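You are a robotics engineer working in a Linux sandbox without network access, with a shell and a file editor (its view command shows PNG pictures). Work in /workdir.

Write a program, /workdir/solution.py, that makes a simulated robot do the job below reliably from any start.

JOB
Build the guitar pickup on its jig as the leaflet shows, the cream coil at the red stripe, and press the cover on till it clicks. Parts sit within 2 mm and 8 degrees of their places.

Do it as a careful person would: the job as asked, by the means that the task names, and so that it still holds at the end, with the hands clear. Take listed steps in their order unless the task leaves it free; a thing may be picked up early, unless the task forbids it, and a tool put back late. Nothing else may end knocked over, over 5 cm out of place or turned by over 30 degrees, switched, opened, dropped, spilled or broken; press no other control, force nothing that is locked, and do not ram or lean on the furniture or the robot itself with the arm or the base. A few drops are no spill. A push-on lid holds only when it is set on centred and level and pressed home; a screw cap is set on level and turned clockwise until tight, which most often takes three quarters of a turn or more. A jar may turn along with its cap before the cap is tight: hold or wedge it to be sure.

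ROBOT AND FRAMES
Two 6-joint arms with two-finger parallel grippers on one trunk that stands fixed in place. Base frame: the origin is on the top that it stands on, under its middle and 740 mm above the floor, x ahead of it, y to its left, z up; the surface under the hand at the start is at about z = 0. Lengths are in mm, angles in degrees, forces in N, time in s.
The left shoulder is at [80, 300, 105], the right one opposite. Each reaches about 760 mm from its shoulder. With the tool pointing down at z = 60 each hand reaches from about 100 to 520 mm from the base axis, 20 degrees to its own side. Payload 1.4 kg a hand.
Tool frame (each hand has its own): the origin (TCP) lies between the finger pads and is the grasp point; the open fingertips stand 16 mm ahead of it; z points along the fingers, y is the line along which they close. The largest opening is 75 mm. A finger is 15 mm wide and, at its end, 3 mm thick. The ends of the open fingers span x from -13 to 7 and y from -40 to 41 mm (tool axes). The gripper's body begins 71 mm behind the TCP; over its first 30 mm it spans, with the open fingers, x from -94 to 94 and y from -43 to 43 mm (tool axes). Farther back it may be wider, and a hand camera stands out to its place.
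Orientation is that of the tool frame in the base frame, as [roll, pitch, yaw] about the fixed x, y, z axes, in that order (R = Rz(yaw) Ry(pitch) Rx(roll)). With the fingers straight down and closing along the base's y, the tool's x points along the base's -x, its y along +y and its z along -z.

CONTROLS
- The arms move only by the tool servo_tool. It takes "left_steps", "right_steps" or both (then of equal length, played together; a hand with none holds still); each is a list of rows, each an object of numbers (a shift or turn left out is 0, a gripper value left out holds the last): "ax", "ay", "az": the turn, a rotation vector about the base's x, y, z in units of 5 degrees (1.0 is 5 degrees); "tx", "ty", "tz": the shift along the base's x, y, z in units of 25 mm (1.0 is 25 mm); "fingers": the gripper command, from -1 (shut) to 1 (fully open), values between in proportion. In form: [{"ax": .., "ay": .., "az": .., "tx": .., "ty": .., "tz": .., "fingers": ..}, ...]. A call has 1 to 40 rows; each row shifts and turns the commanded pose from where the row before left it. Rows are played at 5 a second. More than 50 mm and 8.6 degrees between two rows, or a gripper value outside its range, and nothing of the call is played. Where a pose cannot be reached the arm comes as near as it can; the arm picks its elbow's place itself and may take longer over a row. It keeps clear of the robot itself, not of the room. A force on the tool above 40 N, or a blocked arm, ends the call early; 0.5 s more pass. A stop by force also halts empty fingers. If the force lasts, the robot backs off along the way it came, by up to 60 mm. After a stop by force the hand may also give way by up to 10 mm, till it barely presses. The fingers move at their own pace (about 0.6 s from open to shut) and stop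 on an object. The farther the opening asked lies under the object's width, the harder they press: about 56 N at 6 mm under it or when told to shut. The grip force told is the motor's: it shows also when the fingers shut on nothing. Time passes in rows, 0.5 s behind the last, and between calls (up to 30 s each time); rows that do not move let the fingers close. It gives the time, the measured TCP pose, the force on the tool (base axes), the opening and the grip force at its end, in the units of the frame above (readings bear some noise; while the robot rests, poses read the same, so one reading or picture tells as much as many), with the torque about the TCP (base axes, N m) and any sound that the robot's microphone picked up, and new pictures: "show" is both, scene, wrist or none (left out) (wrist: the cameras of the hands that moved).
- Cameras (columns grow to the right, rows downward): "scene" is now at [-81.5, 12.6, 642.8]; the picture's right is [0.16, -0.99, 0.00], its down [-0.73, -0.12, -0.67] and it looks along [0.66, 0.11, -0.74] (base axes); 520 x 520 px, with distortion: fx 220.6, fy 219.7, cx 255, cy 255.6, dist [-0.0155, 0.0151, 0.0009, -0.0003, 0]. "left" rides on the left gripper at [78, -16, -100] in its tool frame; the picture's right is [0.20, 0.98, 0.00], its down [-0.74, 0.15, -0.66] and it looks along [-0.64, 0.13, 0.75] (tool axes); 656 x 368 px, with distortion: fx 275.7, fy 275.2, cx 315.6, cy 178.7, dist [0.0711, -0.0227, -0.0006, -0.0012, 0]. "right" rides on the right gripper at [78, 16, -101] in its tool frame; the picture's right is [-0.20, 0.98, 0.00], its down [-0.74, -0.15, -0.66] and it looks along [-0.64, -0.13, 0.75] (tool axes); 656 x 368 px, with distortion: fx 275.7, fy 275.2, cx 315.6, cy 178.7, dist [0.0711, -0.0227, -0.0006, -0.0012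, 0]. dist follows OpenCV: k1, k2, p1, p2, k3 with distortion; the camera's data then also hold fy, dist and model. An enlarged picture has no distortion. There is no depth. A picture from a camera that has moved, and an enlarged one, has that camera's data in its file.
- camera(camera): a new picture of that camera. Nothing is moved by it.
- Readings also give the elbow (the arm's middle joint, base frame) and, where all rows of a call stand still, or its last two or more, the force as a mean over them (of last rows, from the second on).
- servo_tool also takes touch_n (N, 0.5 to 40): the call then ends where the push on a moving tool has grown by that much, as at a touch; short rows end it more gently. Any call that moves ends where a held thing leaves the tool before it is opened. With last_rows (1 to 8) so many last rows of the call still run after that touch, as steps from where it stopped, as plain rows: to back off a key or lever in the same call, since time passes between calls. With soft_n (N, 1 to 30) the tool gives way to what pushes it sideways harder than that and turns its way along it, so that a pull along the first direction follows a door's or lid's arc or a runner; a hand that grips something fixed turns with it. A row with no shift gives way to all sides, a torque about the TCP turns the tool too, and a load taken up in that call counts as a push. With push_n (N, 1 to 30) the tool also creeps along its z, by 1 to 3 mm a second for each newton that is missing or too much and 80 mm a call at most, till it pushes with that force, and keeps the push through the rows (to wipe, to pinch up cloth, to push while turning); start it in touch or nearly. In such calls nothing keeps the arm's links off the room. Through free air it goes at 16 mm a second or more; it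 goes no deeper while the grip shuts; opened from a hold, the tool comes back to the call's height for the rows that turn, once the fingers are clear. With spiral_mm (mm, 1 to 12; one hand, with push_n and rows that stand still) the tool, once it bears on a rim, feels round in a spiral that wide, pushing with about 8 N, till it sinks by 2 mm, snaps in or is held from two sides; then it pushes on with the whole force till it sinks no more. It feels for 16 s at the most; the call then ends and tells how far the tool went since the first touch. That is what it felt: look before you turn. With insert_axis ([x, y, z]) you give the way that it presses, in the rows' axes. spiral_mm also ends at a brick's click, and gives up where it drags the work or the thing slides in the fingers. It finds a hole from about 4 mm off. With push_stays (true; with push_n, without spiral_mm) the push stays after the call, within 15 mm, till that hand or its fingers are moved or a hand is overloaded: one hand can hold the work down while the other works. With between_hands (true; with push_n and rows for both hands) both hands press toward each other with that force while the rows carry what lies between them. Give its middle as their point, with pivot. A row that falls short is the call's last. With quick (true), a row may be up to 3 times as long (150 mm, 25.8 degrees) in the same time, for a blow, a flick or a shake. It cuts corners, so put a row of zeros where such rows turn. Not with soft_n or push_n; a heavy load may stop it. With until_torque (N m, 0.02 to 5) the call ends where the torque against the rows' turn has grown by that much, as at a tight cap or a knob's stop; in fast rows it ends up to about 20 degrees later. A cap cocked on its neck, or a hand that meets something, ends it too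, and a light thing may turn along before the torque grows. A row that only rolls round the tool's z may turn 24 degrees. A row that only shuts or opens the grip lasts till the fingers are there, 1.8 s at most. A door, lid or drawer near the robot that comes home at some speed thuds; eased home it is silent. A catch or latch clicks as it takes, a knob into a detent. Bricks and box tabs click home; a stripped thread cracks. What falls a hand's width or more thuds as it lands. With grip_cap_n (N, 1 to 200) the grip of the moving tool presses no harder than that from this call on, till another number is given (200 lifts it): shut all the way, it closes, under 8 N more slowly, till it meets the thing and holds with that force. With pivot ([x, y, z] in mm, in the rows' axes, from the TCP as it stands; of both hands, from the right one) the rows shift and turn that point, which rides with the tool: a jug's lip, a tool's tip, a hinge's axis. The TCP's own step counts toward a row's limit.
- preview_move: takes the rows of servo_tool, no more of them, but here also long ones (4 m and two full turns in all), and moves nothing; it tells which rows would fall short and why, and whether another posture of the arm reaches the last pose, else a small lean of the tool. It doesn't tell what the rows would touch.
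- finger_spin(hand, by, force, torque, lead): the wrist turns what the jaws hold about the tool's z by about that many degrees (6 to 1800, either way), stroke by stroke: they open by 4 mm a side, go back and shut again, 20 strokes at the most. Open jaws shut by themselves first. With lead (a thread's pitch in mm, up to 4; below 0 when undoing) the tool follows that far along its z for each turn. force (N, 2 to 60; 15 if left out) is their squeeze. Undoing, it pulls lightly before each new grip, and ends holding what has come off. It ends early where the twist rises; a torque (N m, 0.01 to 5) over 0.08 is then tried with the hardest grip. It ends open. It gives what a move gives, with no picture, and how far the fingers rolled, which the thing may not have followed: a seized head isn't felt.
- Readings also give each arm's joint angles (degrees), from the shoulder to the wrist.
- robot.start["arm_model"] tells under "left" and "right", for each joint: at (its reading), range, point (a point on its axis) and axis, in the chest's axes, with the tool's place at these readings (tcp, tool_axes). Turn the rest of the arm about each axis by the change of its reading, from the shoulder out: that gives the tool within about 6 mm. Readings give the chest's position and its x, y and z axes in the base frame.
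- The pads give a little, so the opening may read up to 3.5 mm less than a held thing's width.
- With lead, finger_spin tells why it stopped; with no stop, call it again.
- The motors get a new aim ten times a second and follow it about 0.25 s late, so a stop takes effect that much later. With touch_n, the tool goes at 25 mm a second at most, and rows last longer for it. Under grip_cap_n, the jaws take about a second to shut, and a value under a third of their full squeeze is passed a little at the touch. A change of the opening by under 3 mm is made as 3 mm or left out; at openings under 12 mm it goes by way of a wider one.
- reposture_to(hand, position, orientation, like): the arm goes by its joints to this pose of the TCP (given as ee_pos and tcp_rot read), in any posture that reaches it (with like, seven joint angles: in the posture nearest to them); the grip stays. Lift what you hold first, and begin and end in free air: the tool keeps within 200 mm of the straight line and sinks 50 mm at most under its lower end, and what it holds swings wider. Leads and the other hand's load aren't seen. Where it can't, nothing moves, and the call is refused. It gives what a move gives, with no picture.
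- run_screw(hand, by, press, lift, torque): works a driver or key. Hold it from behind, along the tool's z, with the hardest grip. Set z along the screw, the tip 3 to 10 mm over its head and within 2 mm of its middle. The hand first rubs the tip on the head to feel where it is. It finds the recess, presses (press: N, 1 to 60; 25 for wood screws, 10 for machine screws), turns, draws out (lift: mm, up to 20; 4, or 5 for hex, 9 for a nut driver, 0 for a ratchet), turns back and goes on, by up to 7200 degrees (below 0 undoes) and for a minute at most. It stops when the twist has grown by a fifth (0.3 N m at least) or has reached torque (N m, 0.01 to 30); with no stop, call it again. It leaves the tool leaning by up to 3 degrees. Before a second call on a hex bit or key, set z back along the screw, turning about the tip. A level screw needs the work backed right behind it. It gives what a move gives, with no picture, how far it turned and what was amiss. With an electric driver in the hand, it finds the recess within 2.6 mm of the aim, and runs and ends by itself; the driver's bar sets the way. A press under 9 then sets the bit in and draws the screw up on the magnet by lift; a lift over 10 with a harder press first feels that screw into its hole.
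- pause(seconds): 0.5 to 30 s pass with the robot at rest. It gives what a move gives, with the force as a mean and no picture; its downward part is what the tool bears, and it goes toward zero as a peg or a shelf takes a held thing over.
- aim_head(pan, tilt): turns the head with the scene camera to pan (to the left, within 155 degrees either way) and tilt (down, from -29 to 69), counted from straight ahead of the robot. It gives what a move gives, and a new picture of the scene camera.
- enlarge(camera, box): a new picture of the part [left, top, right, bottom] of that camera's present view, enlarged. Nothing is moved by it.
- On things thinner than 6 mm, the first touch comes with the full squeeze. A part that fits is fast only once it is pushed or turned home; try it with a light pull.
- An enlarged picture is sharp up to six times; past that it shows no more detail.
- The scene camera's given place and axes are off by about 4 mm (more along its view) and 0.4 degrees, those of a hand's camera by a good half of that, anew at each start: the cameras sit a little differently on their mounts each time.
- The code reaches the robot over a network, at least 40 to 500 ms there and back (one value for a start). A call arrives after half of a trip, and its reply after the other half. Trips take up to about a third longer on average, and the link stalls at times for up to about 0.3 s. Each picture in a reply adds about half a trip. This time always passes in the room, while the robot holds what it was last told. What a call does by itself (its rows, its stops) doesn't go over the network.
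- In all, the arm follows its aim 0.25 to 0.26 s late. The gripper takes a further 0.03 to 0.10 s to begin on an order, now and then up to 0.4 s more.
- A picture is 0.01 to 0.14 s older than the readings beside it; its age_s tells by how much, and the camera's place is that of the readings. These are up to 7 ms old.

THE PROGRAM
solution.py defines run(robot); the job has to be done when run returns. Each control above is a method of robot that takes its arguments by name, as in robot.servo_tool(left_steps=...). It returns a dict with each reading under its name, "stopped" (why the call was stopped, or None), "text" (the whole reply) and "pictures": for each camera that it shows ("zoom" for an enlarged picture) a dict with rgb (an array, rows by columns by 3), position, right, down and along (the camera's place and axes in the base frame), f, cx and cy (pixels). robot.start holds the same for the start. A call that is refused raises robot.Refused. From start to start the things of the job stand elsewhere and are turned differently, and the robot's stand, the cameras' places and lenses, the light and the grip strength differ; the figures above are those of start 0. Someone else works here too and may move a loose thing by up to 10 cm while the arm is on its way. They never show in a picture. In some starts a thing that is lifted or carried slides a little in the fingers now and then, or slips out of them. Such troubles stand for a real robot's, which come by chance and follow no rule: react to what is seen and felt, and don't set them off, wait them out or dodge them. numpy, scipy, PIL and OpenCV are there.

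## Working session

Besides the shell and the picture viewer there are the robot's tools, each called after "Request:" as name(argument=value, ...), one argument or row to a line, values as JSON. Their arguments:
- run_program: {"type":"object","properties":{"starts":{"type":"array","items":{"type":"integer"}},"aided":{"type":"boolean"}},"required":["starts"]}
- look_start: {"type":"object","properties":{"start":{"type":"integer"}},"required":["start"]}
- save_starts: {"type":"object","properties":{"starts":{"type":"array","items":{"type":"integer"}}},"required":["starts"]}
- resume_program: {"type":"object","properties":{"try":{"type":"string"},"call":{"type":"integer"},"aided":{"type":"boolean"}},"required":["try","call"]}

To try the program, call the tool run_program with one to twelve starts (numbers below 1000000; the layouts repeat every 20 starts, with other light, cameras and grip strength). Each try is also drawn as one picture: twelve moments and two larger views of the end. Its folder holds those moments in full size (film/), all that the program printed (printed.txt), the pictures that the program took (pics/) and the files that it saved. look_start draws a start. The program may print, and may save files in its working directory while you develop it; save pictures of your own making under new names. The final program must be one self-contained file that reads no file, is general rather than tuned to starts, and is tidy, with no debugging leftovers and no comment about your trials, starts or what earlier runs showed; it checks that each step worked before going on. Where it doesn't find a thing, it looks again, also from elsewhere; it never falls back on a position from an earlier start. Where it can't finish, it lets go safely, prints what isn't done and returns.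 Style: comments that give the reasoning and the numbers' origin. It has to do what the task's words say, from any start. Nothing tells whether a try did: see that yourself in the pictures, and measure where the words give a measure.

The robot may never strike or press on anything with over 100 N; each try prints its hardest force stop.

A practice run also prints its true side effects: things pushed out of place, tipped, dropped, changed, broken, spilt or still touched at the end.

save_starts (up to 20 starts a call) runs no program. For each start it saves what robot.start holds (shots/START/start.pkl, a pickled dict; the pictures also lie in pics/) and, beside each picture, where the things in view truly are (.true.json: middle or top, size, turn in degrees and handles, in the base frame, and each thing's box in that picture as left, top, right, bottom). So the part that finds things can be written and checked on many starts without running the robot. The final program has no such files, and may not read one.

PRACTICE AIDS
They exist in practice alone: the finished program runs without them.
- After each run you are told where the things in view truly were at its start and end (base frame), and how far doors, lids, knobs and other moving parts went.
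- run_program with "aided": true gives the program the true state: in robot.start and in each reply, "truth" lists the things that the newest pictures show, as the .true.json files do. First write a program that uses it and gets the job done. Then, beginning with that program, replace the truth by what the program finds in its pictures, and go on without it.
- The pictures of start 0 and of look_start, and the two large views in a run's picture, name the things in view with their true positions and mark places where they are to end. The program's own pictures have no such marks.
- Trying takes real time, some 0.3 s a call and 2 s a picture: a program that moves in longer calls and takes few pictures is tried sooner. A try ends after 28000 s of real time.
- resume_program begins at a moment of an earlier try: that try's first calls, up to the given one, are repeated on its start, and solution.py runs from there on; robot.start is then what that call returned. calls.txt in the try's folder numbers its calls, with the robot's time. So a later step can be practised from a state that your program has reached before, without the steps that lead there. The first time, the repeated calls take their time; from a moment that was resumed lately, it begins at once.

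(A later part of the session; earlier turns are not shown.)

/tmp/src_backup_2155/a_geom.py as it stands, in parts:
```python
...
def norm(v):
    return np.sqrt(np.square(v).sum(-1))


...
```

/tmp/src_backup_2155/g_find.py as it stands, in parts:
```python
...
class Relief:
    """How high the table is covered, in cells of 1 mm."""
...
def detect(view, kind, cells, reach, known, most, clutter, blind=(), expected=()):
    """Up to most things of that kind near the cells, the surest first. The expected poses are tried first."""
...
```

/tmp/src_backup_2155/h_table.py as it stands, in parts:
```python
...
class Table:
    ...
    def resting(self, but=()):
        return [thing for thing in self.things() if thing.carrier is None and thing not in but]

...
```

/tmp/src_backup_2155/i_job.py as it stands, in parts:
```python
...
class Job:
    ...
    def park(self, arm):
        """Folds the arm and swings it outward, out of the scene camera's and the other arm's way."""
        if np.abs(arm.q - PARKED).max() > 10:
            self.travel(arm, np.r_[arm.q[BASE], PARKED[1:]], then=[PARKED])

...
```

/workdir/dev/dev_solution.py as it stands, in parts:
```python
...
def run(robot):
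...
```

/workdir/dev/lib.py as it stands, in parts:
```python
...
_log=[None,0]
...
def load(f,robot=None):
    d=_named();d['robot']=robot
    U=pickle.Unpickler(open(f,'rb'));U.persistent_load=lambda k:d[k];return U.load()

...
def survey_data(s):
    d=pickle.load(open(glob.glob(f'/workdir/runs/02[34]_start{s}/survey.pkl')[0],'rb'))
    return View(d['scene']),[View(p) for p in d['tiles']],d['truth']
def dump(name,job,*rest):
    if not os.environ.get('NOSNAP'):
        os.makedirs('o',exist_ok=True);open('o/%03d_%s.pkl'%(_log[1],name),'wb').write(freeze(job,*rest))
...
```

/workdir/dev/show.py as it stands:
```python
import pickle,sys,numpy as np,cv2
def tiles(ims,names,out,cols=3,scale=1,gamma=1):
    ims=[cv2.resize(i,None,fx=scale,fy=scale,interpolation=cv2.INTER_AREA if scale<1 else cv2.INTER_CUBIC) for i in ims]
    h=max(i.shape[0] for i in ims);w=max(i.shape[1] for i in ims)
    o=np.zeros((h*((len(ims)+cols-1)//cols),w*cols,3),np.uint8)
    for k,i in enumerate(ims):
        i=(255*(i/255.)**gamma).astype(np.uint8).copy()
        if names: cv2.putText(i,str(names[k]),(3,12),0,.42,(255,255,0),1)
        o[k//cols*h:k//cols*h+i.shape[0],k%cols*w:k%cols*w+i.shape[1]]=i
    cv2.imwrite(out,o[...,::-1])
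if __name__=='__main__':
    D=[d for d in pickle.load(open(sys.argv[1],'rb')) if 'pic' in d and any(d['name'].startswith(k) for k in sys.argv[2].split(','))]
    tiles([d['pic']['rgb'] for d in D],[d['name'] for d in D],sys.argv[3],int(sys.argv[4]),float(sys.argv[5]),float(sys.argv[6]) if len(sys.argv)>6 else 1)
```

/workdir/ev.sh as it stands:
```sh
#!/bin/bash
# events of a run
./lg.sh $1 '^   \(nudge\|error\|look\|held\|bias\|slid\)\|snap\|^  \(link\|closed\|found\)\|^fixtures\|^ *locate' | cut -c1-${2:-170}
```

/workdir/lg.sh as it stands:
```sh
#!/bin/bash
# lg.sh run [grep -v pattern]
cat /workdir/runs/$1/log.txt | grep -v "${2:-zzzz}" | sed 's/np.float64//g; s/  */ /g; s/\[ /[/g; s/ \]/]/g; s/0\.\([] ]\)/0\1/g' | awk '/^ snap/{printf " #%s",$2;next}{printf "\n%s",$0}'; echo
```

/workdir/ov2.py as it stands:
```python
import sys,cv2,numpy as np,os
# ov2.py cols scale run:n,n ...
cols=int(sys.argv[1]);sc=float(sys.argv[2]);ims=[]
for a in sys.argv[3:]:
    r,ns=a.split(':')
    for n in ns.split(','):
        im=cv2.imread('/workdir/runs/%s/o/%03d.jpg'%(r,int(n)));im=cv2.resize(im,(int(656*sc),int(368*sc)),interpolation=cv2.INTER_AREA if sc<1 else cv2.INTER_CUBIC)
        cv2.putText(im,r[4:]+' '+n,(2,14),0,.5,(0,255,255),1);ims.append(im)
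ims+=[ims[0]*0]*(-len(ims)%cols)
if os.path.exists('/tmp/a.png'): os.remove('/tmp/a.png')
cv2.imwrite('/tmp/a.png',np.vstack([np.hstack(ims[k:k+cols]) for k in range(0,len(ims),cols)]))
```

View /tmp/a.png

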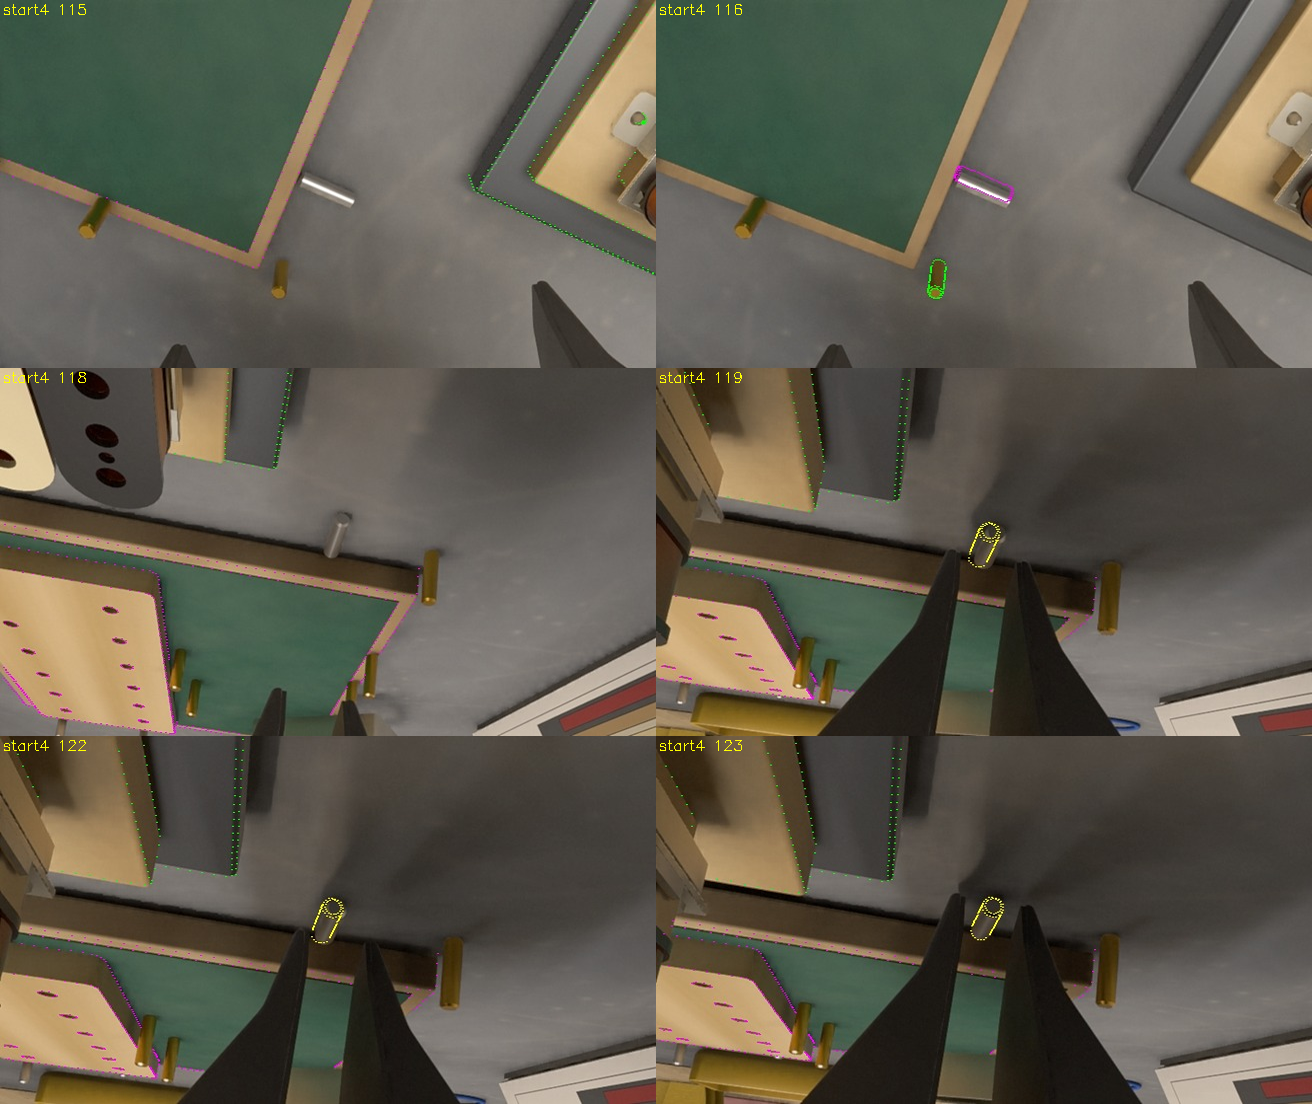

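```bash
cd /workdir; ./ev.sh 033_start6 170 | cut -c1-170 | awk '/== 15 /,0' | head -70; ./lg.sh 033_start2 '^   \(nudge\|error\|held\|bias\|slid\)' | awk '/== 11 silver pole try 8 /,/== 11 silver pole try 17/' | grep 'revised\|==' | cut -c1-150
```

```text
== 15 gold pole try 0 call 480 t 729.8 cpu 92
grip pole [224.46 -390.93 21.01] [-0 0 1.] True right cost 0.0 4.76 11.76 tool [0.5 0.87 -0 -0 0 -1.]
 revised True [0.16 0.13 0.02 -0.04 0.04 -0.09] [('gold', (0.58), np.float32(1.12))]
 PLACED [-0.01 0.06 0.16 -0.18 -0.03 -0] 0.81
 filling 0.40 1.41 0.32
== 16 gold pole try 0 call 504 t 767.7 cpu 96
grip pole [226.74 -312.98 21.01] [-0 -0 1.] True right cost 0.0 4.76 11.76 tool [0.26 0.97 -0 -0 -0 -1.]
 revised True [-0.13 0.34 0.01 0.01 0.01 -0] [('gold', (0.66), np.float32(1.21))]
 PLACED [0.03 -0.05 0.16 0.15 0.11 0] 0.77
 filling 0.40 1.38 0.33
== 17 gold pole try 0 call 525 t 802.3 cpu 101
grip pole [322.74 -219.98 2.38] [0 1. -0] False right cost 0.0 4.76 11.76 tool [-1. -0.01 0 -0 0 -1.]
 revised True [-0.87 0.24 -0 -0.01 -0 -1.89] [('gold', (0.55), np.float32(1.38))]
ASIDE [220 -120 2.68] [0 1. 0]
== 17 gold pole try 1 call 546 t 838.5 cpu 103
NO GRIP; inspecting [221.86 -118.8 2.38]
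 revised True [1.68 0.06 0.01 0 -0 2.17] [('gold', (0.65), np.float32(1.38))]
== 17 gold pole try 2 call 549 t 847.1 cpu 109
grip pole [223.53 -118.74 2.39] [-0 1. -0] True right cost 4.2 4.76 11.76 tool [0.04 -1. -0 0.57 0.02 -0.82]
FOLDED [-7, 25]
 SLID
 PLACED [0.01 -0.04 -0.01 0.1 -0.03 0] 0.77
 COVERED [(array([118.66, -16.25, -33.48]), (0.9999999995738127), (0.3913419596049157), 'silver')]
== 17 gold pole try 3 call 584 t 906.5 cpu 118
grip pole [425.97 -160.84 9.11] [-0 -0 1.] True right cost 0.0 4.76 11.76 tool [-0.26 0.97 0 -0 -0 -1.]
 revised False [0 0 0 0 0 0] []
TROUBLE the fingers have not closed on the part call 619
== 17 gold pole try 4 call 619 t 960.3 cpu 121
ASTRAY [25.56 3.29 86.96 87.36 87.97 -9.84] [97.63 7.91 -6.69 -5.76 0.77 1.69] 50.273334722169594
TROUBLE the arm has not followed call 621
== 17 gold pole try 5 call 621 t 963.9 cpu 121
ASTRAY [27.02 4.81 85.26 87.35 87.85 -9.49] [99.08 9.42 -8.39 -5.76 0.66 2.04] 50.74518834965549
TROUBLE the arm has not followed call 623
== 17 gold pole try 6 call 623 t 967.1 cpu 121
ASTRAY [27.52 4.29 86.58 87.35 87.88 -9.69] [99.58 8.91 -7.06 -5.76 0.68 1.84] 50.37741733558062
TROUBLE the arm has not followed call 625
== 17 gold pole try 7 call 625 t 970.2 cpu 121
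ASTRAY [28.64 4.78 85.85 87.38 87.94 -9.77] [100.7 9.39 -7.79 -5.74 0.75 1.76] 50.57650531218057
TROUBLE the arm has not followed call 627
== 17 gold pole try 8 call 627 t 972.6 cpu 121
ASTRAY [28.6 4.95 85.47 87.3 87.89 -9.81] [100.66 9.56 -8.17 -5.81 0.69 1.72] 50.81850244941117
TROUBLE the arm has not followed call 629
== 17 gold pole try 9 call 629 t 975.2 cpu 121
ASTRAY [28.4 5. 85.5 87.23 87.88 -10.11] [100.46 9.61 -8.14 -5.89 0.68 1.42] 50.9954367328684
TROUBLE the arm has not followed call 631
== 17 gold pole try 10 call 631 t 977.7 cpu 121
ASTRAY [28.68 4.78 85.74 87.31 87.9 -9.92] [100.75 9.39 -7.9 -5.81 0.71 1.61] 50.75568851270076
TROUBLE the arm has not followed call 633
== 17 gold pole try 11 call 633 t 980.2 cpu 121
ASTRAY [28.33 4.49 85.96 87.18 87.86 -9.98] [100.39 9.1 -7.68 -5.93 0.67 1.55] 50.90349610943903
TROUBLE the arm has not followed call 635
== 17 gold pole try 12 call 635 t 982.7 cpu 121
ASTRAY [28.13 5.28 85.22 87.34 87.89 -10.08] [100.19 9.89 -8.42 -5.78 0.7 1.45] 50.88597363184266
TROUBLE the arm has not followed call 637
== 17 gold pole try 13 call 637 t 985.2 cpu 121
ASTRAY [28.46 5.01 85.61 87.42 87.92 -10.25] [100.52 9.62 -8.03 -5.7 0.73 1.28] 50.67982041482264
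TROUBLE the arm has not followed call 639
== 17 gold pole try 14 call 639 t 987.6 cpu 121
ASTRAY [28.11 4.1 86.54 87.2 87.88 -10.39] [100.18 8.71 -7.1 -5.92 0.69 1.14] 50.78250696869482
TROUBLE the arm has not followed call 641
== 17 gold pole try 15 call 641 t 990.1 cpu 121
ASTRAY [28.2 5.09 85.22 87.23 87.83 -10.3] [100.27 9.7 -8.42 -5.88 0.64 1.23] 51.101559652775165
TROUBLE the arm has not followed call 643
== 17 gold pole try 16 call 643 t 992.6 cpu 122
ASTRAY [28.6 3.58 87.09 87.39 87.82 -10.31] [100.66 8.19 -6.56 -5.73 0.63 1.22] 50.27246551379028
TROUBLE the arm has not followed call 645
== 17 gold pole try 17 call 645 t 995.3 cpu 122
ASTRAY [28.34 3.75 86.98 87.52 87.86 -10.37] [100.41 8.36 -6.66 -5.59 0.66 1.16] 50.104179833612946
TROUBLE the arm has not followed call 647
== 17 gold pole try 18 call 647 t 998.0 cpu 122
== 11 silver pole try 8 call 674 t 1221.0 cpu 166
 revised True [-0.27 1.85 -0 -0 0 -0.04] [('silver', (0.56), np.float32(0.13))] #263
== 11 silver pole try 9 call 678 t 1240.0 cpu 171
== 11 silver pole try 10 call 681 t 1250.6 cpu 176
 revised True [-0.08 -0.07 0.01 -0 -0.01 -2.39] [('silver', 0.46, np.float32(0.13))] #268
== 11 silver pole try 11 call 708 t 1299.9 cpu 182
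 revised True [-2.96 -0.22 6.62 0.47 89.99 0.49] [('silver', 0.46, np.float32(0.13))] #279
== 11 silver pole try 12 call 711 t 1307.8 cpu 188
 revised True [2.13 -0.39 -6.62 0.84 -89.99 0.82] [('silver', (0.55), np.float32(0.13))] #282
== 11 silver pole try 13 call 714 t 1314.7 cpu 191
 revised True [0.36 0.04 0 -0 -0.01 -5.11] [('silver', 0.46, np.float32(0.13))] #285
== 11 silver pole try 14 call 736 t 1357.8 cpu 196
 revised False [0 0 0 0 0 0] [] #295
== 11 silver pole try 15 call 739 t 1365.4 cpu 202
 revised True [0.28 -0.02 -0 -0 -0 -3.28] [('silver', 0.46, np.float32(0.17))] #300
== 11 silver pole try 16 call 766 t 1418.6 cpu 209
 revised False [0 0 0 0 0 0] [] #311
== 11 silver pole try 17 call 769 t 1425.9 cpu 214
```

View /workdir/runs/033_start6/film.png

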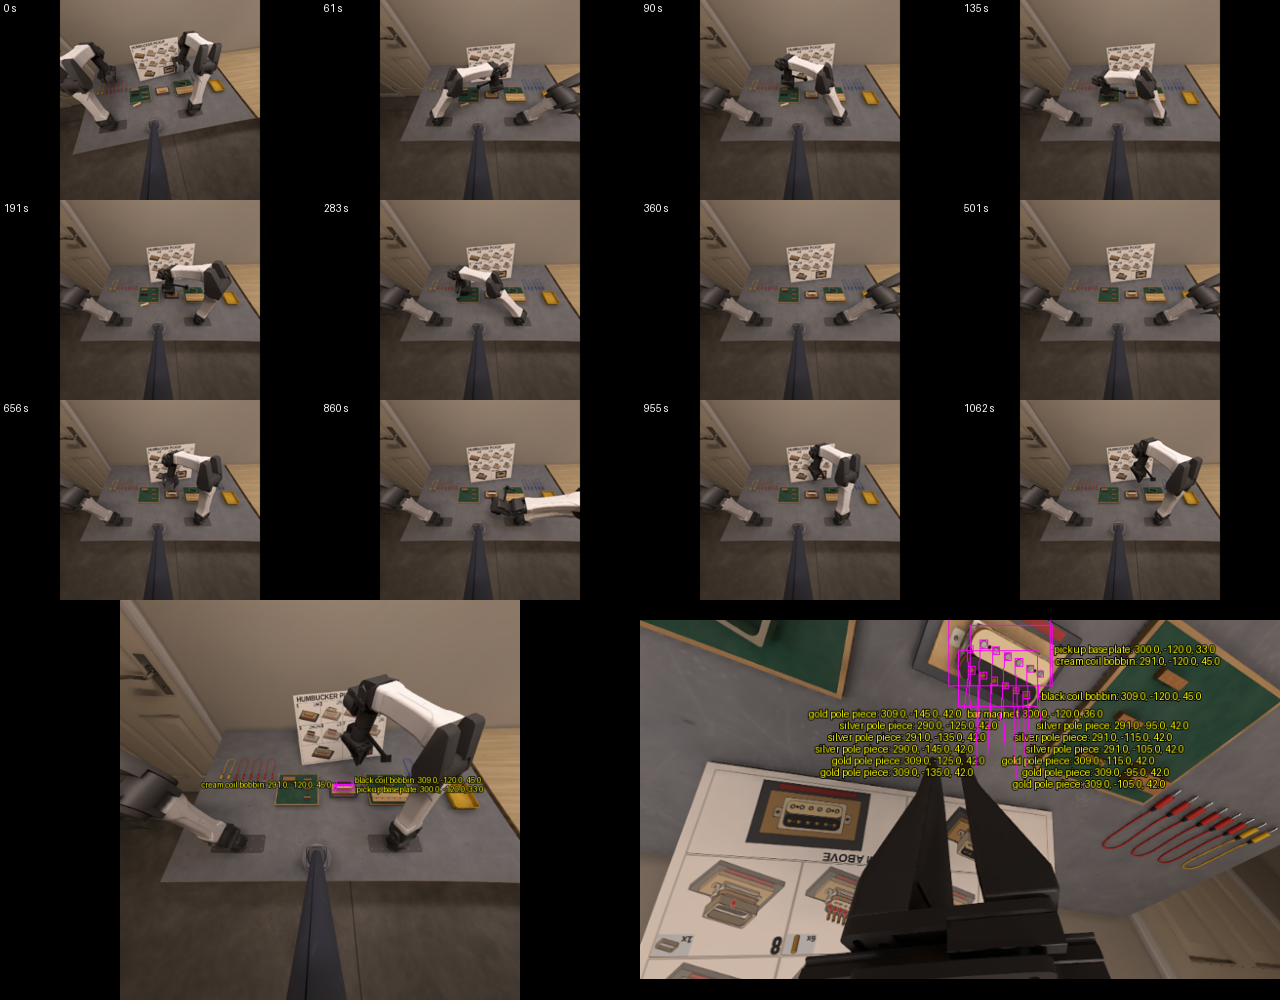

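```bash
cd /workdir; ./lg.sh 033_start6 '^   \(nudge\|error\|held\|slid\)' | awk '/== 17 gold pole try 2 /,/== 17 gold pole try 5/' | cut -c1-170; sed -n '617,626p' runs/033_start6/calls.txt | cut -c1-600
```

```text
== 17 gold pole try 2 call 549 t 847.1 cpu 109
grip pole [223.53 -118.74 2.39] [-0 1. -0] True right cost 4.2 4.76 11.76 tool [0.04 -1. -0 0.57 0.02 -0.82]
 look 0 dbias [1.21 -0.08 0.15 0.79 0.64 0.29] jig 0.78/212 pole_board 0.72/59 coil_board 0.84/369 baseplate 0.75/113 bobbin 0.82/292 sd [0.23 0.2 0.25]
 bias right [83. -37. 152. 36. 126. -101.] [0.6 -0.65 1.31 0.06 -1.36 0.4] #255
 look 280 dbias [-0.03 -0.06 -0.08 0.09 -0.03 -0.04] jig 0.69/187 coil_board 0.81/46 sd [0.31 0.32 0.42] #256
 look 280 dbias [-0.57 0.15 0.06 -0.16 -0.28 -0.08] jig 0.67/59 pole 0.72/58 sd [0.25 0.35 0.5] #257
 look 280 dbias [-0.17 0.05 -0.01 -0.12 -0.1 -0.08] jig 0.65/41 pole 0.72/58 sd [0.25 0.34 0.54] #258
 look 280 dbias [0.01 -0.03 0.02 -0.06 -0.05 -0.04] jig 0.64/40 pole 0.73/58 sd [0.28 0.36 0.6] #259
 look 280 dbias [-0.07 -0.05 0.07 -0.09 0.01 -0.03] jig 0.64/40 pole 0.69/58 sd [0.33 0.39 0.67] #260
 look 280 dbias [0.11 0.06 0.15 -0.29 0.14 0.04] jig 0.62/31 pole 0.72/58 sd [0.31 0.37 0.69] #261
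 closed 3.4 4.76
 look 200 dbias [0.06 -0.09 0.21 -0.2 0.13 0.02] pole 0.44/22 sd [0.41 0.46 0.95] #262
 link [-0.33 0 0.35 -0.44 -0.72 -0.31] 0.44
FOLDED [-7, 25]
 look 0 dbias [-0.87 -1.4 -0 -0.16 -1.23 -1.16] pole_board 0.84/6 sd [3.11 5.18 2.25]
 bias right [44. -45. 153. 7. 115. 17.] [-0.92 -2.03 1.73 -0.92 -2.77 -0.98] #263
 SLID
 look 200 dbias [0.46 0.5 -0.59 0.86 0.69 0.35] jig 0.26/9 bobbin 0.91/93 baseplate 0.62/69 sd [0.55 0.22 0.17] #264
 look 200 dbias [-0.07 -0.01 0.01 0.05 0.02 0.05] jig 0.19/9 bobbin 0.92/99 baseplate 0.58/74 sd [0.48 0.19 0.14] #265
 look 200 dbias [-0.02 -0 -0.03 0.05 -0.04 0.01] jig 0.38/10 bobbin 0.92/100 baseplate 0.67/78 sd [0.45 0.18 0.14] #266
 look 200 dbias [0.03 0.03 -0 0.02 -0.06 0.05] jig 0.38/10 bobbin 0.90/98 baseplate 0.63/83 sd [0.45 0.18 0.13] #267
 look 200 dbias [-0.04 0.03 -0.08 0.08 -0.06 0.05] jig 0.57/9 bobbin 0.90/99 baseplate 0.59/82 sd [0.44 0.18 0.13] #268
 look 200 dbias [-0.38 0.03 -0.01 0.01 -0.46 -0.21] jig 0.85/14 coil_board 0.52/5 bobbin 0.87/30 baseplate 0.62/116 sd [0.49 0.12 0.13] #269
 look 200 dbias [0.1 -0.07 -0.04 0.05 0.01 -0.07] jig 0.80/11 coil_board 0.46/8 bobbin 0.92/91 baseplate 0.65/103 sd [0.38 0.13 0.12] #270
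 locate [0.01 -0.04 -0.01 0.1 -0.03 0] 0.77
 locate [-0 0.01 2.5 -0.02 -0 -0] 0.01
 locate [-0 0.01 5. -0.01 -0 -0] 0.02
 locate [-0 0 7.5 -0 -0 -0] 0.0
 locate [-0 0 10 0 0 -0] 0.02
 locate [-0 0 12.5 0 0 -0] 0.0 #271
 PLACED [0.01 -0.04 -0.01 0.1 -0.03 0] 0.77
 COVERED [(array([118.66, -16.25, -33.48]), (0.9999999995738127), (0.3913419596049157), 'silver')]
== 17 gold pole try 3 call 584 t 906.5 cpu 118
grip pole [425.97 -160.84 9.11] [-0 -0 1.] True right cost 0.0 4.76 11.76 tool [-0.26 0.97 0 -0 -0 -1.]
 look 0 dbias [-0.27 -0.02 -0.08 -0.08 0.03 0.05] sd [4.12 5.89 4.82]
 bias right [21. 31. 74. 66. 93. 6.] [-1.1 -1.54 0.91 0.12 -2.63 -0.7] #272
 look 280 dbias [0 0 0 0 0 0] sd [6.02 8.55 7.11] #273
 revised False [0 0 0 0 0 0] [] #274
 look 280 dbias [-1.06 0.48 0.61 0.4 0.27 -0.09] pole_board 0.00/1 pole 0.10/42 sd [3.45 1.13 5.75] #275
 look 280 dbias [0.02 0.08 -0.02 -0.07 -0 0.01] pole 0.11/70 sd [4.08 1.19 6.42] #276
 look 280 dbias [1.43 4.62 0.27 -6.42 5.01 2.33] pole 0.14/68 sd [3.02 1.08 3.92] #277
 look 280 dbias [-0.14 -0.14 -0.09 0.54 0.65 1.44] pole_board 0.00/1 pole 0.04/70 sd [3.06 1.25 4.26] #278
 look 280 dbias [0.18 -0.14 0.13 -0.07 0.22 -0.09] pole 0.04/70 sd [3.73 1.26 5.07] #279
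 look 280 dbias [-1.75 2.08 0.78 -3.46 -4.51 -8.55] pole 0.11/70 sd [2.77 1.41 4.13] #280
 look 280 dbias [-0.93 -1.01 0.71 0.57 0.63 4.17] pole_board 0.13/1 pole 0.02/70 sd [3.16 1.55 4.5] #281
 look 280 dbias [0.09 0.41 2.8 -4.44 2.44 12.77] pole 0.22/68 sd [2.89 1.33 3.51] #282
 look 280 dbias [-0.02 -0.27 0.37 -0.41 0.12 0.33] pole 0.04/70 sd [3.36 1.56 3.92] #283
 look 280 dbias [0.33 0.04 -0.1 0.13 0.62 -0.06] pole 0.05/68 sd [4.26 1.1 5.] #284
 closed 0.0 4.76
TROUBLE the fingers have not closed on the part call 619
== 17 gold pole try 4 call 619 t 960.3 cpu 121
ASTRAY [25.56 3.29 86.96 87.36 87.97 -9.84] [97.63 7.91 -6.69 -5.76 0.77 1.69] 50.273334722169594
TROUBLE the arm has not followed call 621
== 17 gold pole try 5 call 621 t 963.9 cpu 121
617 957.0 s enlarge
618 958.8 s servo_tool
619 960.3 s servo_tool
620 962.9 s servo_tool
621 963.9 s reposture_to
622 966.0 s servo_tool
623 967.1 s reposture_to
624 969.2 s servo_tool
625 970.2 s reposture_to
626 971.6 s servo_tool
```

```bash
cd /workdir; cat > /tmp/t1.py <<'E'
import sys; sys.path.insert(0,'/workdir/dev')
import os; os.environ['NOSNAP']='1'
from lib import *
import lib; lib.log=lambda *a:print(*a)
class R:
    Refused=Exception
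    def servo_tool(s,**k):
        rows=k['right_steps'];print(len(rows))
        for r in rows: print({a:round(float(b),2) for a,b in r.items()})
        raise SystemExit
for f in ['runs/033_start6/s17_5.pkl']:
    job=load(f,R());arm=job.arms[1];print(arm.bias,arm.q,arm.aim,job.arms[0].q,arm.limits)
    job.park(arm)
E
python3 /tmp/t1.py; python3 ov2.py 2 1 033_start6:269,270,271,264
```

```text
[ -2.94   4.61   6.36 -13.11   2.81  11.53] [25.07 18.91 74.3  80.19 88.01 -7.6 ] [24.7  19.45 72.79 79.84 88.15 -6.53] [-75.28   0.56  97.66  83.38  90.4   -0.09] [[-148.  173.]
 [ -88.  118.]
 [   2.  175.]
 [ -88.   88.]
 [   2.  178.]
 [-118.  118.]]
27
{'tx': -0.29, 'ty': -0.05, 'tz': -0.12, 'ax': -0.11, 'ay': 0.23, 'az': 0.29}
{'tx': 0.0, 'ty': 0.0, 'tz': 0.0, 'ax': 0.0, 'ay': 0.0, 'az': 0.0}
{'tx': -0.9, 'ty': -0.17, 'tz': 0.45, 'ax': -0.07, 'ay': 0.15, 'az': 0.39}
{'tx': -0.69, 'ty': -0.26, 'tz': 0.23, 'ax': -0.09, 'ay': 0.2, 'az': 0.17}
{'tx': -0.69, 'ty': -0.27, 'tz': 0.21, 'ax': -0.08, 'ay': 0.2, 'az': 0.17}
{'tx': -0.69, 'ty': -0.28, 'tz': 0.18, 'ax': -0.08, 'ay': 0.2, 'az': 0.17}
{'tx': -0.69, 'ty': -0.29, 'tz': 0.16, 'ax': -0.08, 'ay': 0.2, 'az': 0.17}
{'tx': -0.69, 'ty': -0.3, 'tz': 0.13, 'ax': -0.08, 'ay': 0.2, 'az': 0.17}
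{'tx': -0.68, 'ty': -0.31, 'tz': 0.11, 'ax': -0.08, 'ay': 0.2, 'az': 0.17}
{'tx': -0.68, 'ty': -0.31, 'tz': 0.09, 'ax': -0.08, 'ay': 0.2, 'az': 0.17}
{'tx': 0.2, 'ty': 0.01, 'tz': -0.11, 'ax': -0.03, 'ay': 0.05, 'az': -0.22}
{'tx': 0.4, 'ty': -0.9, 'tz': 0.0, 'ax': -0.0, 'ay': 0.0, 'az': -1.49}
{'tx': 0.27, 'ty': -0.91, 'tz': 0.0, 'ax': 0.0, 'ay': 0.0, 'az': -1.43}
{'tx': 0.16, 'ty': -0.94, 'tz': 0.0, 'ax': -0.0, 'ay': 0.0, 'az': -1.43}
{'tx': 0.04, 'ty': -0.95, 'tz': 0.0, 'ax': 0.0, 'ay': 0.0, 'az': -1.43}
{'tx': -0.08, 'ty': -0.95, 'tz': 0.0, 'ax': -0.0, 'ay': -0.0, 'az': -1.43}
{'tx': -0.19, 'ty': -0.93, 'tz': 0.0, 'ax': -0.0, 'ay': -0.0, 'az': -1.43}
{'tx': -0.31, 'ty': -0.9, 'tz': 0.0, 'ax': 0.0, 'ay': 0.0, 'az': -1.43}
{'tx': -0.42, 'ty': -0.85, 'tz': 0.0, 'ax': -0.0, 'ay': -0.0, 'az': -1.43}
{'tx': -0.52, 'ty': -0.79, 'tz': 0.0, 'ax': 0.0, 'ay': 0.0, 'az': -1.43}
{'tx': -0.62, 'ty': -0.72, 'tz': 0.0, 'ax': -0.0, 'ay': -0.0, 'az': -1.43}
{'tx': -0.7, 'ty': -0.64, 'tz': 0.0, 'ax': -0.0, 'ay': -0.0, 'az': -1.43}
{'tx': -0.78, 'ty': -0.55, 'tz': 0.0, 'ax': 0.0, 'ay': -0.0, 'az': -1.43}
{'tx': -0.84, 'ty': -0.45, 'tz': 0.0, 'ax': -0.0, 'ay': 0.0, 'az': -1.43}
{'tx': -0.89, 'ty': -0.34, 'tz': 0.0, 'ax': -0.0, 'ay': 0.0, 'az': -1.43}
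{'tx': 0.0, 'ty': 0.0, 'tz': 0.0, 'ax': 0.0, 'ay': 0.0, 'az': 0.0}
{'tx': 0.04, 'ty': 0.01, 'tz': 0.0, 'ax': 0.0, 'ay': -0.0, 'az': 0.06}
```

View /tmp/a.png

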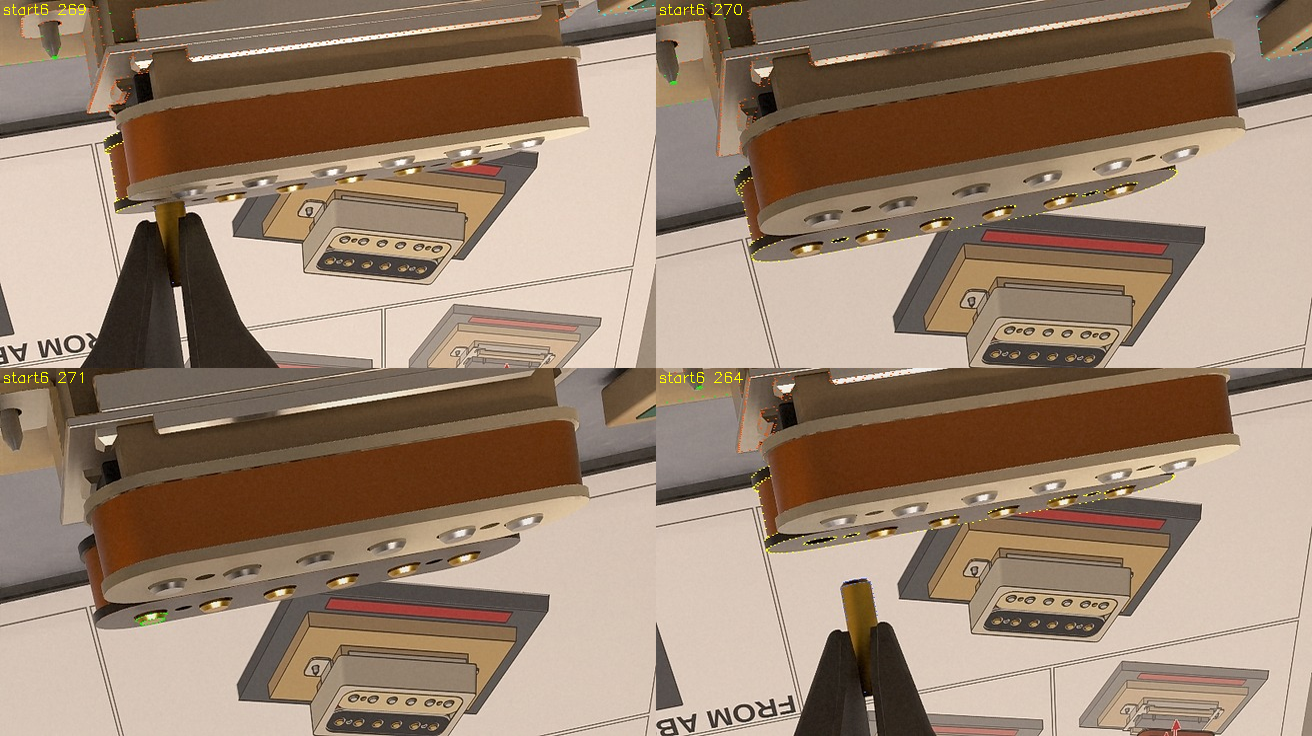

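```bash
cd /workdir; python3 ov2.py 2 1 033_start2:263,268,279,282,295,311,329,330
```

```text
(no output)
```

View /tmp/a.png

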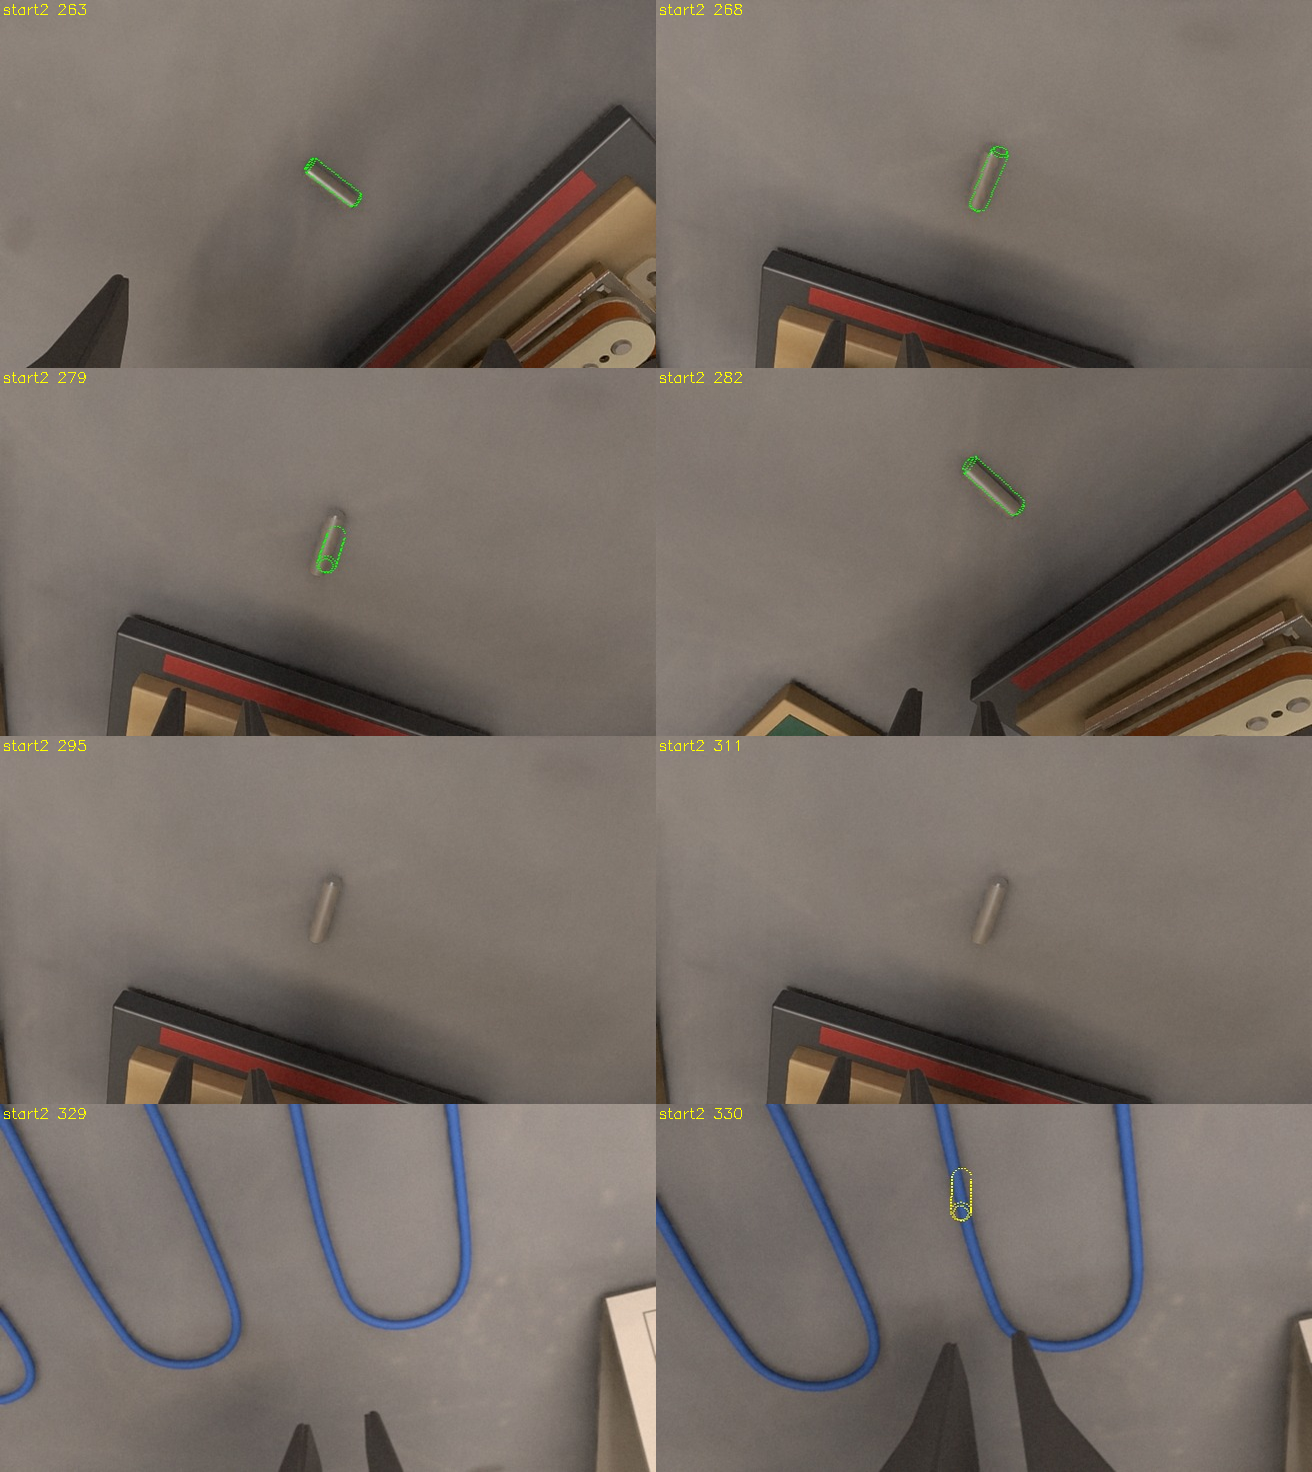

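```bash
cd /workdir; for r in runs/03[0-3]_*; do echo -n "$r: "; ls $r/o 2>/dev/null | grep -o '_[a-z]*\.pkl' | sort | uniq -c | tr '\n' ' '; echo; done; cat dev/t_map.py; python3 -c "
import json,glob
L=json.load(open(glob.glob('/workdir/runs/00[34]_start2/truth.json')[0]))
print([t for t in L if 'pole' in t['name']][:3]); print(set(t['name'] for t in L))"; df -h /workdir | tail -1
```

```text
runs/030_start1:       1 _astray.pkl      14 _inspect.pkl      18 _placed.pkl       3 _survey.pkl 
runs/030_start16:       5 _placed.pkl       1 _survey.pkl 
runs/030_start19:       1 _astray.pkl      15 _inspect.pkl      17 _placed.pkl       4 _survey.pkl       9 _sweep.pkl 
runs/030_start2:       5 _placed.pkl      22 _survey.pkl      36 _sweep.pkl 
runs/030_start3:       4 _inspect.pkl       5 _placed.pkl      10 _survey.pkl      63 _sweep.pkl 
runs/030_start8:       3 _astray.pkl      13 _inspect.pkl      18 _placed.pkl       4 _survey.pkl 
runs/031_start10:      14 _inspect.pkl      11 _placed.pkl       3 _survey.pkl      11 _sweep.pkl 
runs/031_start16:       1 _astray.pkl      21 _inspect.pkl      12 _placed.pkl       4 _survey.pkl      36 _sweep.pkl 
runs/031_start17:      13 _inspect.pkl       5 _placed.pkl       7 _survey.pkl     104 _sweep.pkl 
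runs/031_start19:       1 _astray.pkl      20 _inspect.pkl      17 _placed.pkl       5 _survey.pkl       9 _sweep.pkl 
runs/031_start2:       1 _astray.pkl      22 _inspect.pkl      11 _placed.pkl       4 _survey.pkl      47 _sweep.pkl 
runs/031_start3:       1 _astray.pkl      19 _inspect.pkl       5 _placed.pkl       2 _survey.pkl      72 _sweep.pkl 
runs/032_start10:      15 _inspect.pkl      18 _placed.pkl       7 _survey.pkl      31 _sweep.pkl 
runs/032_start16:      16 _inspect.pkl      18 _placed.pkl       2 _survey.pkl 
runs/032_start17:      31 _inspect.pkl      17 _placed.pkl      20 _survey.pkl 
runs/032_start19:      13 _inspect.pkl      18 _placed.pkl       3 _survey.pkl 
runs/032_start2:      13 _inspect.pkl      18 _placed.pkl       2 _survey.pkl 
runs/032_start3:      51 _inspect.pkl      17 _placed.pkl      15 _survey.pkl 
runs/033_start0:      12 _inspect.pkl      18 _placed.pkl       1 _survey.pkl 
runs/033_start17:       1 _astray.pkl      15 _inspect.pkl      19 _placed.pkl       6 _survey.pkl      14 _sweep.pkl 
runs/033_start2:      29 _inspect.pkl      11 _placed.pkl      12 _survey.pkl      32 _sweep.pkl 
runs/033_start3:       1 _astray.pkl      11 _inspect.pkl      18 _placed.pkl       3 _survey.pkl 
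runs/033_start4:      14 _inspect.pkl      11 _placed.pkl      14 _survey.pkl      36 _sweep.pkl 
runs/033_start6:       1 _astray.pkl      14 _inspect.pkl      18 _placed.pkl       2 _survey.pkl 
import sys; sys.path.insert(0,'/workdir/dev')
import os;os.environ['NOSNAP']='1'
from lib import *
import lib
from multiprocessing import Pool
def one(s):
    lib._log[0]=open('/dev/null','w')
    sc,tl,tr=survey_data(s);t=time.time();o=[];seen=[]
    top=overhead(tl);tb=Table();assert tb.map(sc,top);F=tb.fixtures
    pl=[x for x in tr if 'baseplate' in x['name']][0]['centre'];off1=carry(F[2].T,[-40,45,29])-pl;off1[2]=0
    tray=[x for x in tr if 'tray' in x['name']][0]['centre'];off2=F[1].p-np.array([tray[0]+40,tray[1]+307,0])
    for th in tb.loose:
        key={'pole':'pole piece'}.get(nm(th),nm(th));off=off2 if th.kind in(POLE,COVER) else off1
        c=[x for x in tr if key in x['name'] and 'board' not in x['name']];d=[norm(th.p[:2]-off[:2]-x['centre'][:2]) for x in c];x=c[int(np.argmin(d))]
        e=th.p-off-x['centre'];tilt=np.degrees(np.arccos(min(1,abs(th.T[2,2]))))
        bad=norm(e)>4 or (th.colour and th.colour not in x['name']) or abs(tilt-min(x['tilt'],180-x['tilt']))>6
        if norm(e[:2])<14 and th.sure>LIKELY: seen.append(x)
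        if bad: o.append('!%s%.2f/%.2f%s t%d/%d'%(nm(th)[0],th.sure,getattr(th,'value',0),str(e.round().astype(int)).replace(' ',','),tilt,x['tilt']))
        elif th.kind is BOBBIN or th.sure<.5 or .45<getattr(th,'value',0)<.9: o.append('%s%.2f/%.2f'%(nm(th)[0],th.sure,getattr(th,'value',0)))
    o.append('MISS '+str([(x['name'][0],int(x['centre'][0]-F[1].p[0]),int(x['centre'][1]-F[1].p[1]),int(x['centre'][2])) for x in tr if ('pole piece' in x['name'] and 'board' not in x['name'] or 'bobbin' in x['name'] or 'cover' in x['name']) and x not in seen]).replace(' ',''))
    save((top,tb,tr),f'/tmp/tb{s}.pkl',None)
    return '%d %s | %.0f'%(s,' '.join(o),time.time()-t)
if __name__=='__main__':
    with Pool(2) as P:
        for r in P.imap(one,[int(a) for a in sys.argv[1:]] or range(20)): print(r,flush=True)
[{'name': 'silver pole piece', 'centre': [332.0, -25.0, 9.0], 'size': [5.0, 5.0, 18.0], 'yaw': -169.0, 'tilt': 0, 'foot_top_z': [0.0, 18.0]}, {'name': 'silver pole piece', 'centre': [241.0, -227.0, 9.0], 'size': [5.0, 5.0, 18.0], 'yaw': -113.0, 'tilt': 0, 'foot_top_z': [0.0, 18.0]}, {'name': 'silver pole piece', 'centre': [258.0, -48.0, 21.0], 'size': [5.0, 5.0, 18.0], 'yaw': -15.0, 'tilt': 0, 'foot_top_z': [12.0, 30.0]}]
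{'blue harness lead', 'gold pole piece', 'black coil bobbin', 'silver pole piece', 'cream coil bobbin', 'open pickup cover', 'pickup baseplate', 'coil parts board', 'bar magnet', 'maple spacer', 'blue mini plug'}
/dev/vda        252G   16G   66G  20% /
```

```bash
cd /workdir; cat > dev/t_cands.py <<'E'
# collects pole candidates from saved hand views and surveys, with labels
import sys; sys.path.insert(0,'/workdir/dev')
import os;os.environ['NOSNAP']='1'
from lib import *
import lib,re
from multiprocessing import Pool
def truth_for(run,job):
    s=int(run.split('start')[1])%20
    L=json.load(open(glob.glob(f'/workdir/runs/00[34]_start{s}/truth.json')[0]))
    tr=survey_data(s)[2]
    tray=[x for x in tr if 'tray' in x['name']][0]['centre'];off=job.table.fixtures[1].p-np.array([tray[0]+40,tray[1]+307,0]);off[2]=0
    return [(np.array(x['centre'])+off,x['tilt'],x['yaw'],x['name'][0]) for x in tr if 'pole piece' in x['name'] and 'board' not in x['name']]
def one(f):
    lib._log[0]=open('/dev/null','w')
    try: job,arm,x=load(f)
    except Exception as e: return None
    seat=next((s for s in job.table.seats if not s.part),None)
    if seat is None or seat.kind is not POLE or (hasattr(x,'kind') and x.kind is not POLE): return None
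    tb=job.table;view=job.view;place,reach=(x.p,25) if hasattr(x,'kind') else (x,55)
    if tb.clutter.heights.shape!=Relief().heights.shape: 
        h=Relief().heights;o=tb.clutter.heights;h[h.shape[0]-o.shape[0]:,:o.shape[1]]=o[:,:h.shape[1]] if o.shape[1]==h.shape[1] else 0;tb.clutter.heights=h
    old=[p for p in tb.loose if p.kind is POLE and norm((p.p-place)[:2])<reach+10]
    lib.DOUBTFUL=0.3
    out=detect(view,POLE,[place],reach,tb.resting(old),4,tb.clutter,arm.blind,[p.T for p in old])
    tr=truth_for(f.split('/')[-3],job);res=[]
    aside=[p.p for p in tb.loose if p.kind is POLE and hasattr(p,'origin')]
    for th in out:
        d=[norm(th.p-t[0]) for t in tr];k=int(np.argmin(d))
        res.append(dict(f=f,T=th.T,sure=th.sure,colour=th.colour,d=d[k],tr=tr[k],aside=min([norm(th.p-a) for a in aside],default=99)))
    return res
if __name__=='__main__':
    F=sorted(glob.glob('/workdir/runs/03[1-3]_*/o/*_inspect.pkl')+glob.glob('/workdir/runs/03[1-3]_*/o/*_sweep.pkl'))
    F=[f for f in F if not('032_start3' in f or '032_start17' in f) or int(os.path.basename(f)[:3])<330]
    t=time.time()
    with Pool(2) as P: R=[r for r in P.imap(one,F,4) if r]
    pickle.dump(R,open('/tmp/cands.pkl','wb'));print(len(F),len(R),sum(map(len,R)),time.time()-t)
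E
timeout 570 python3 dev/t_cands.py
```

```text
712 446 964 226.30698680877686
```

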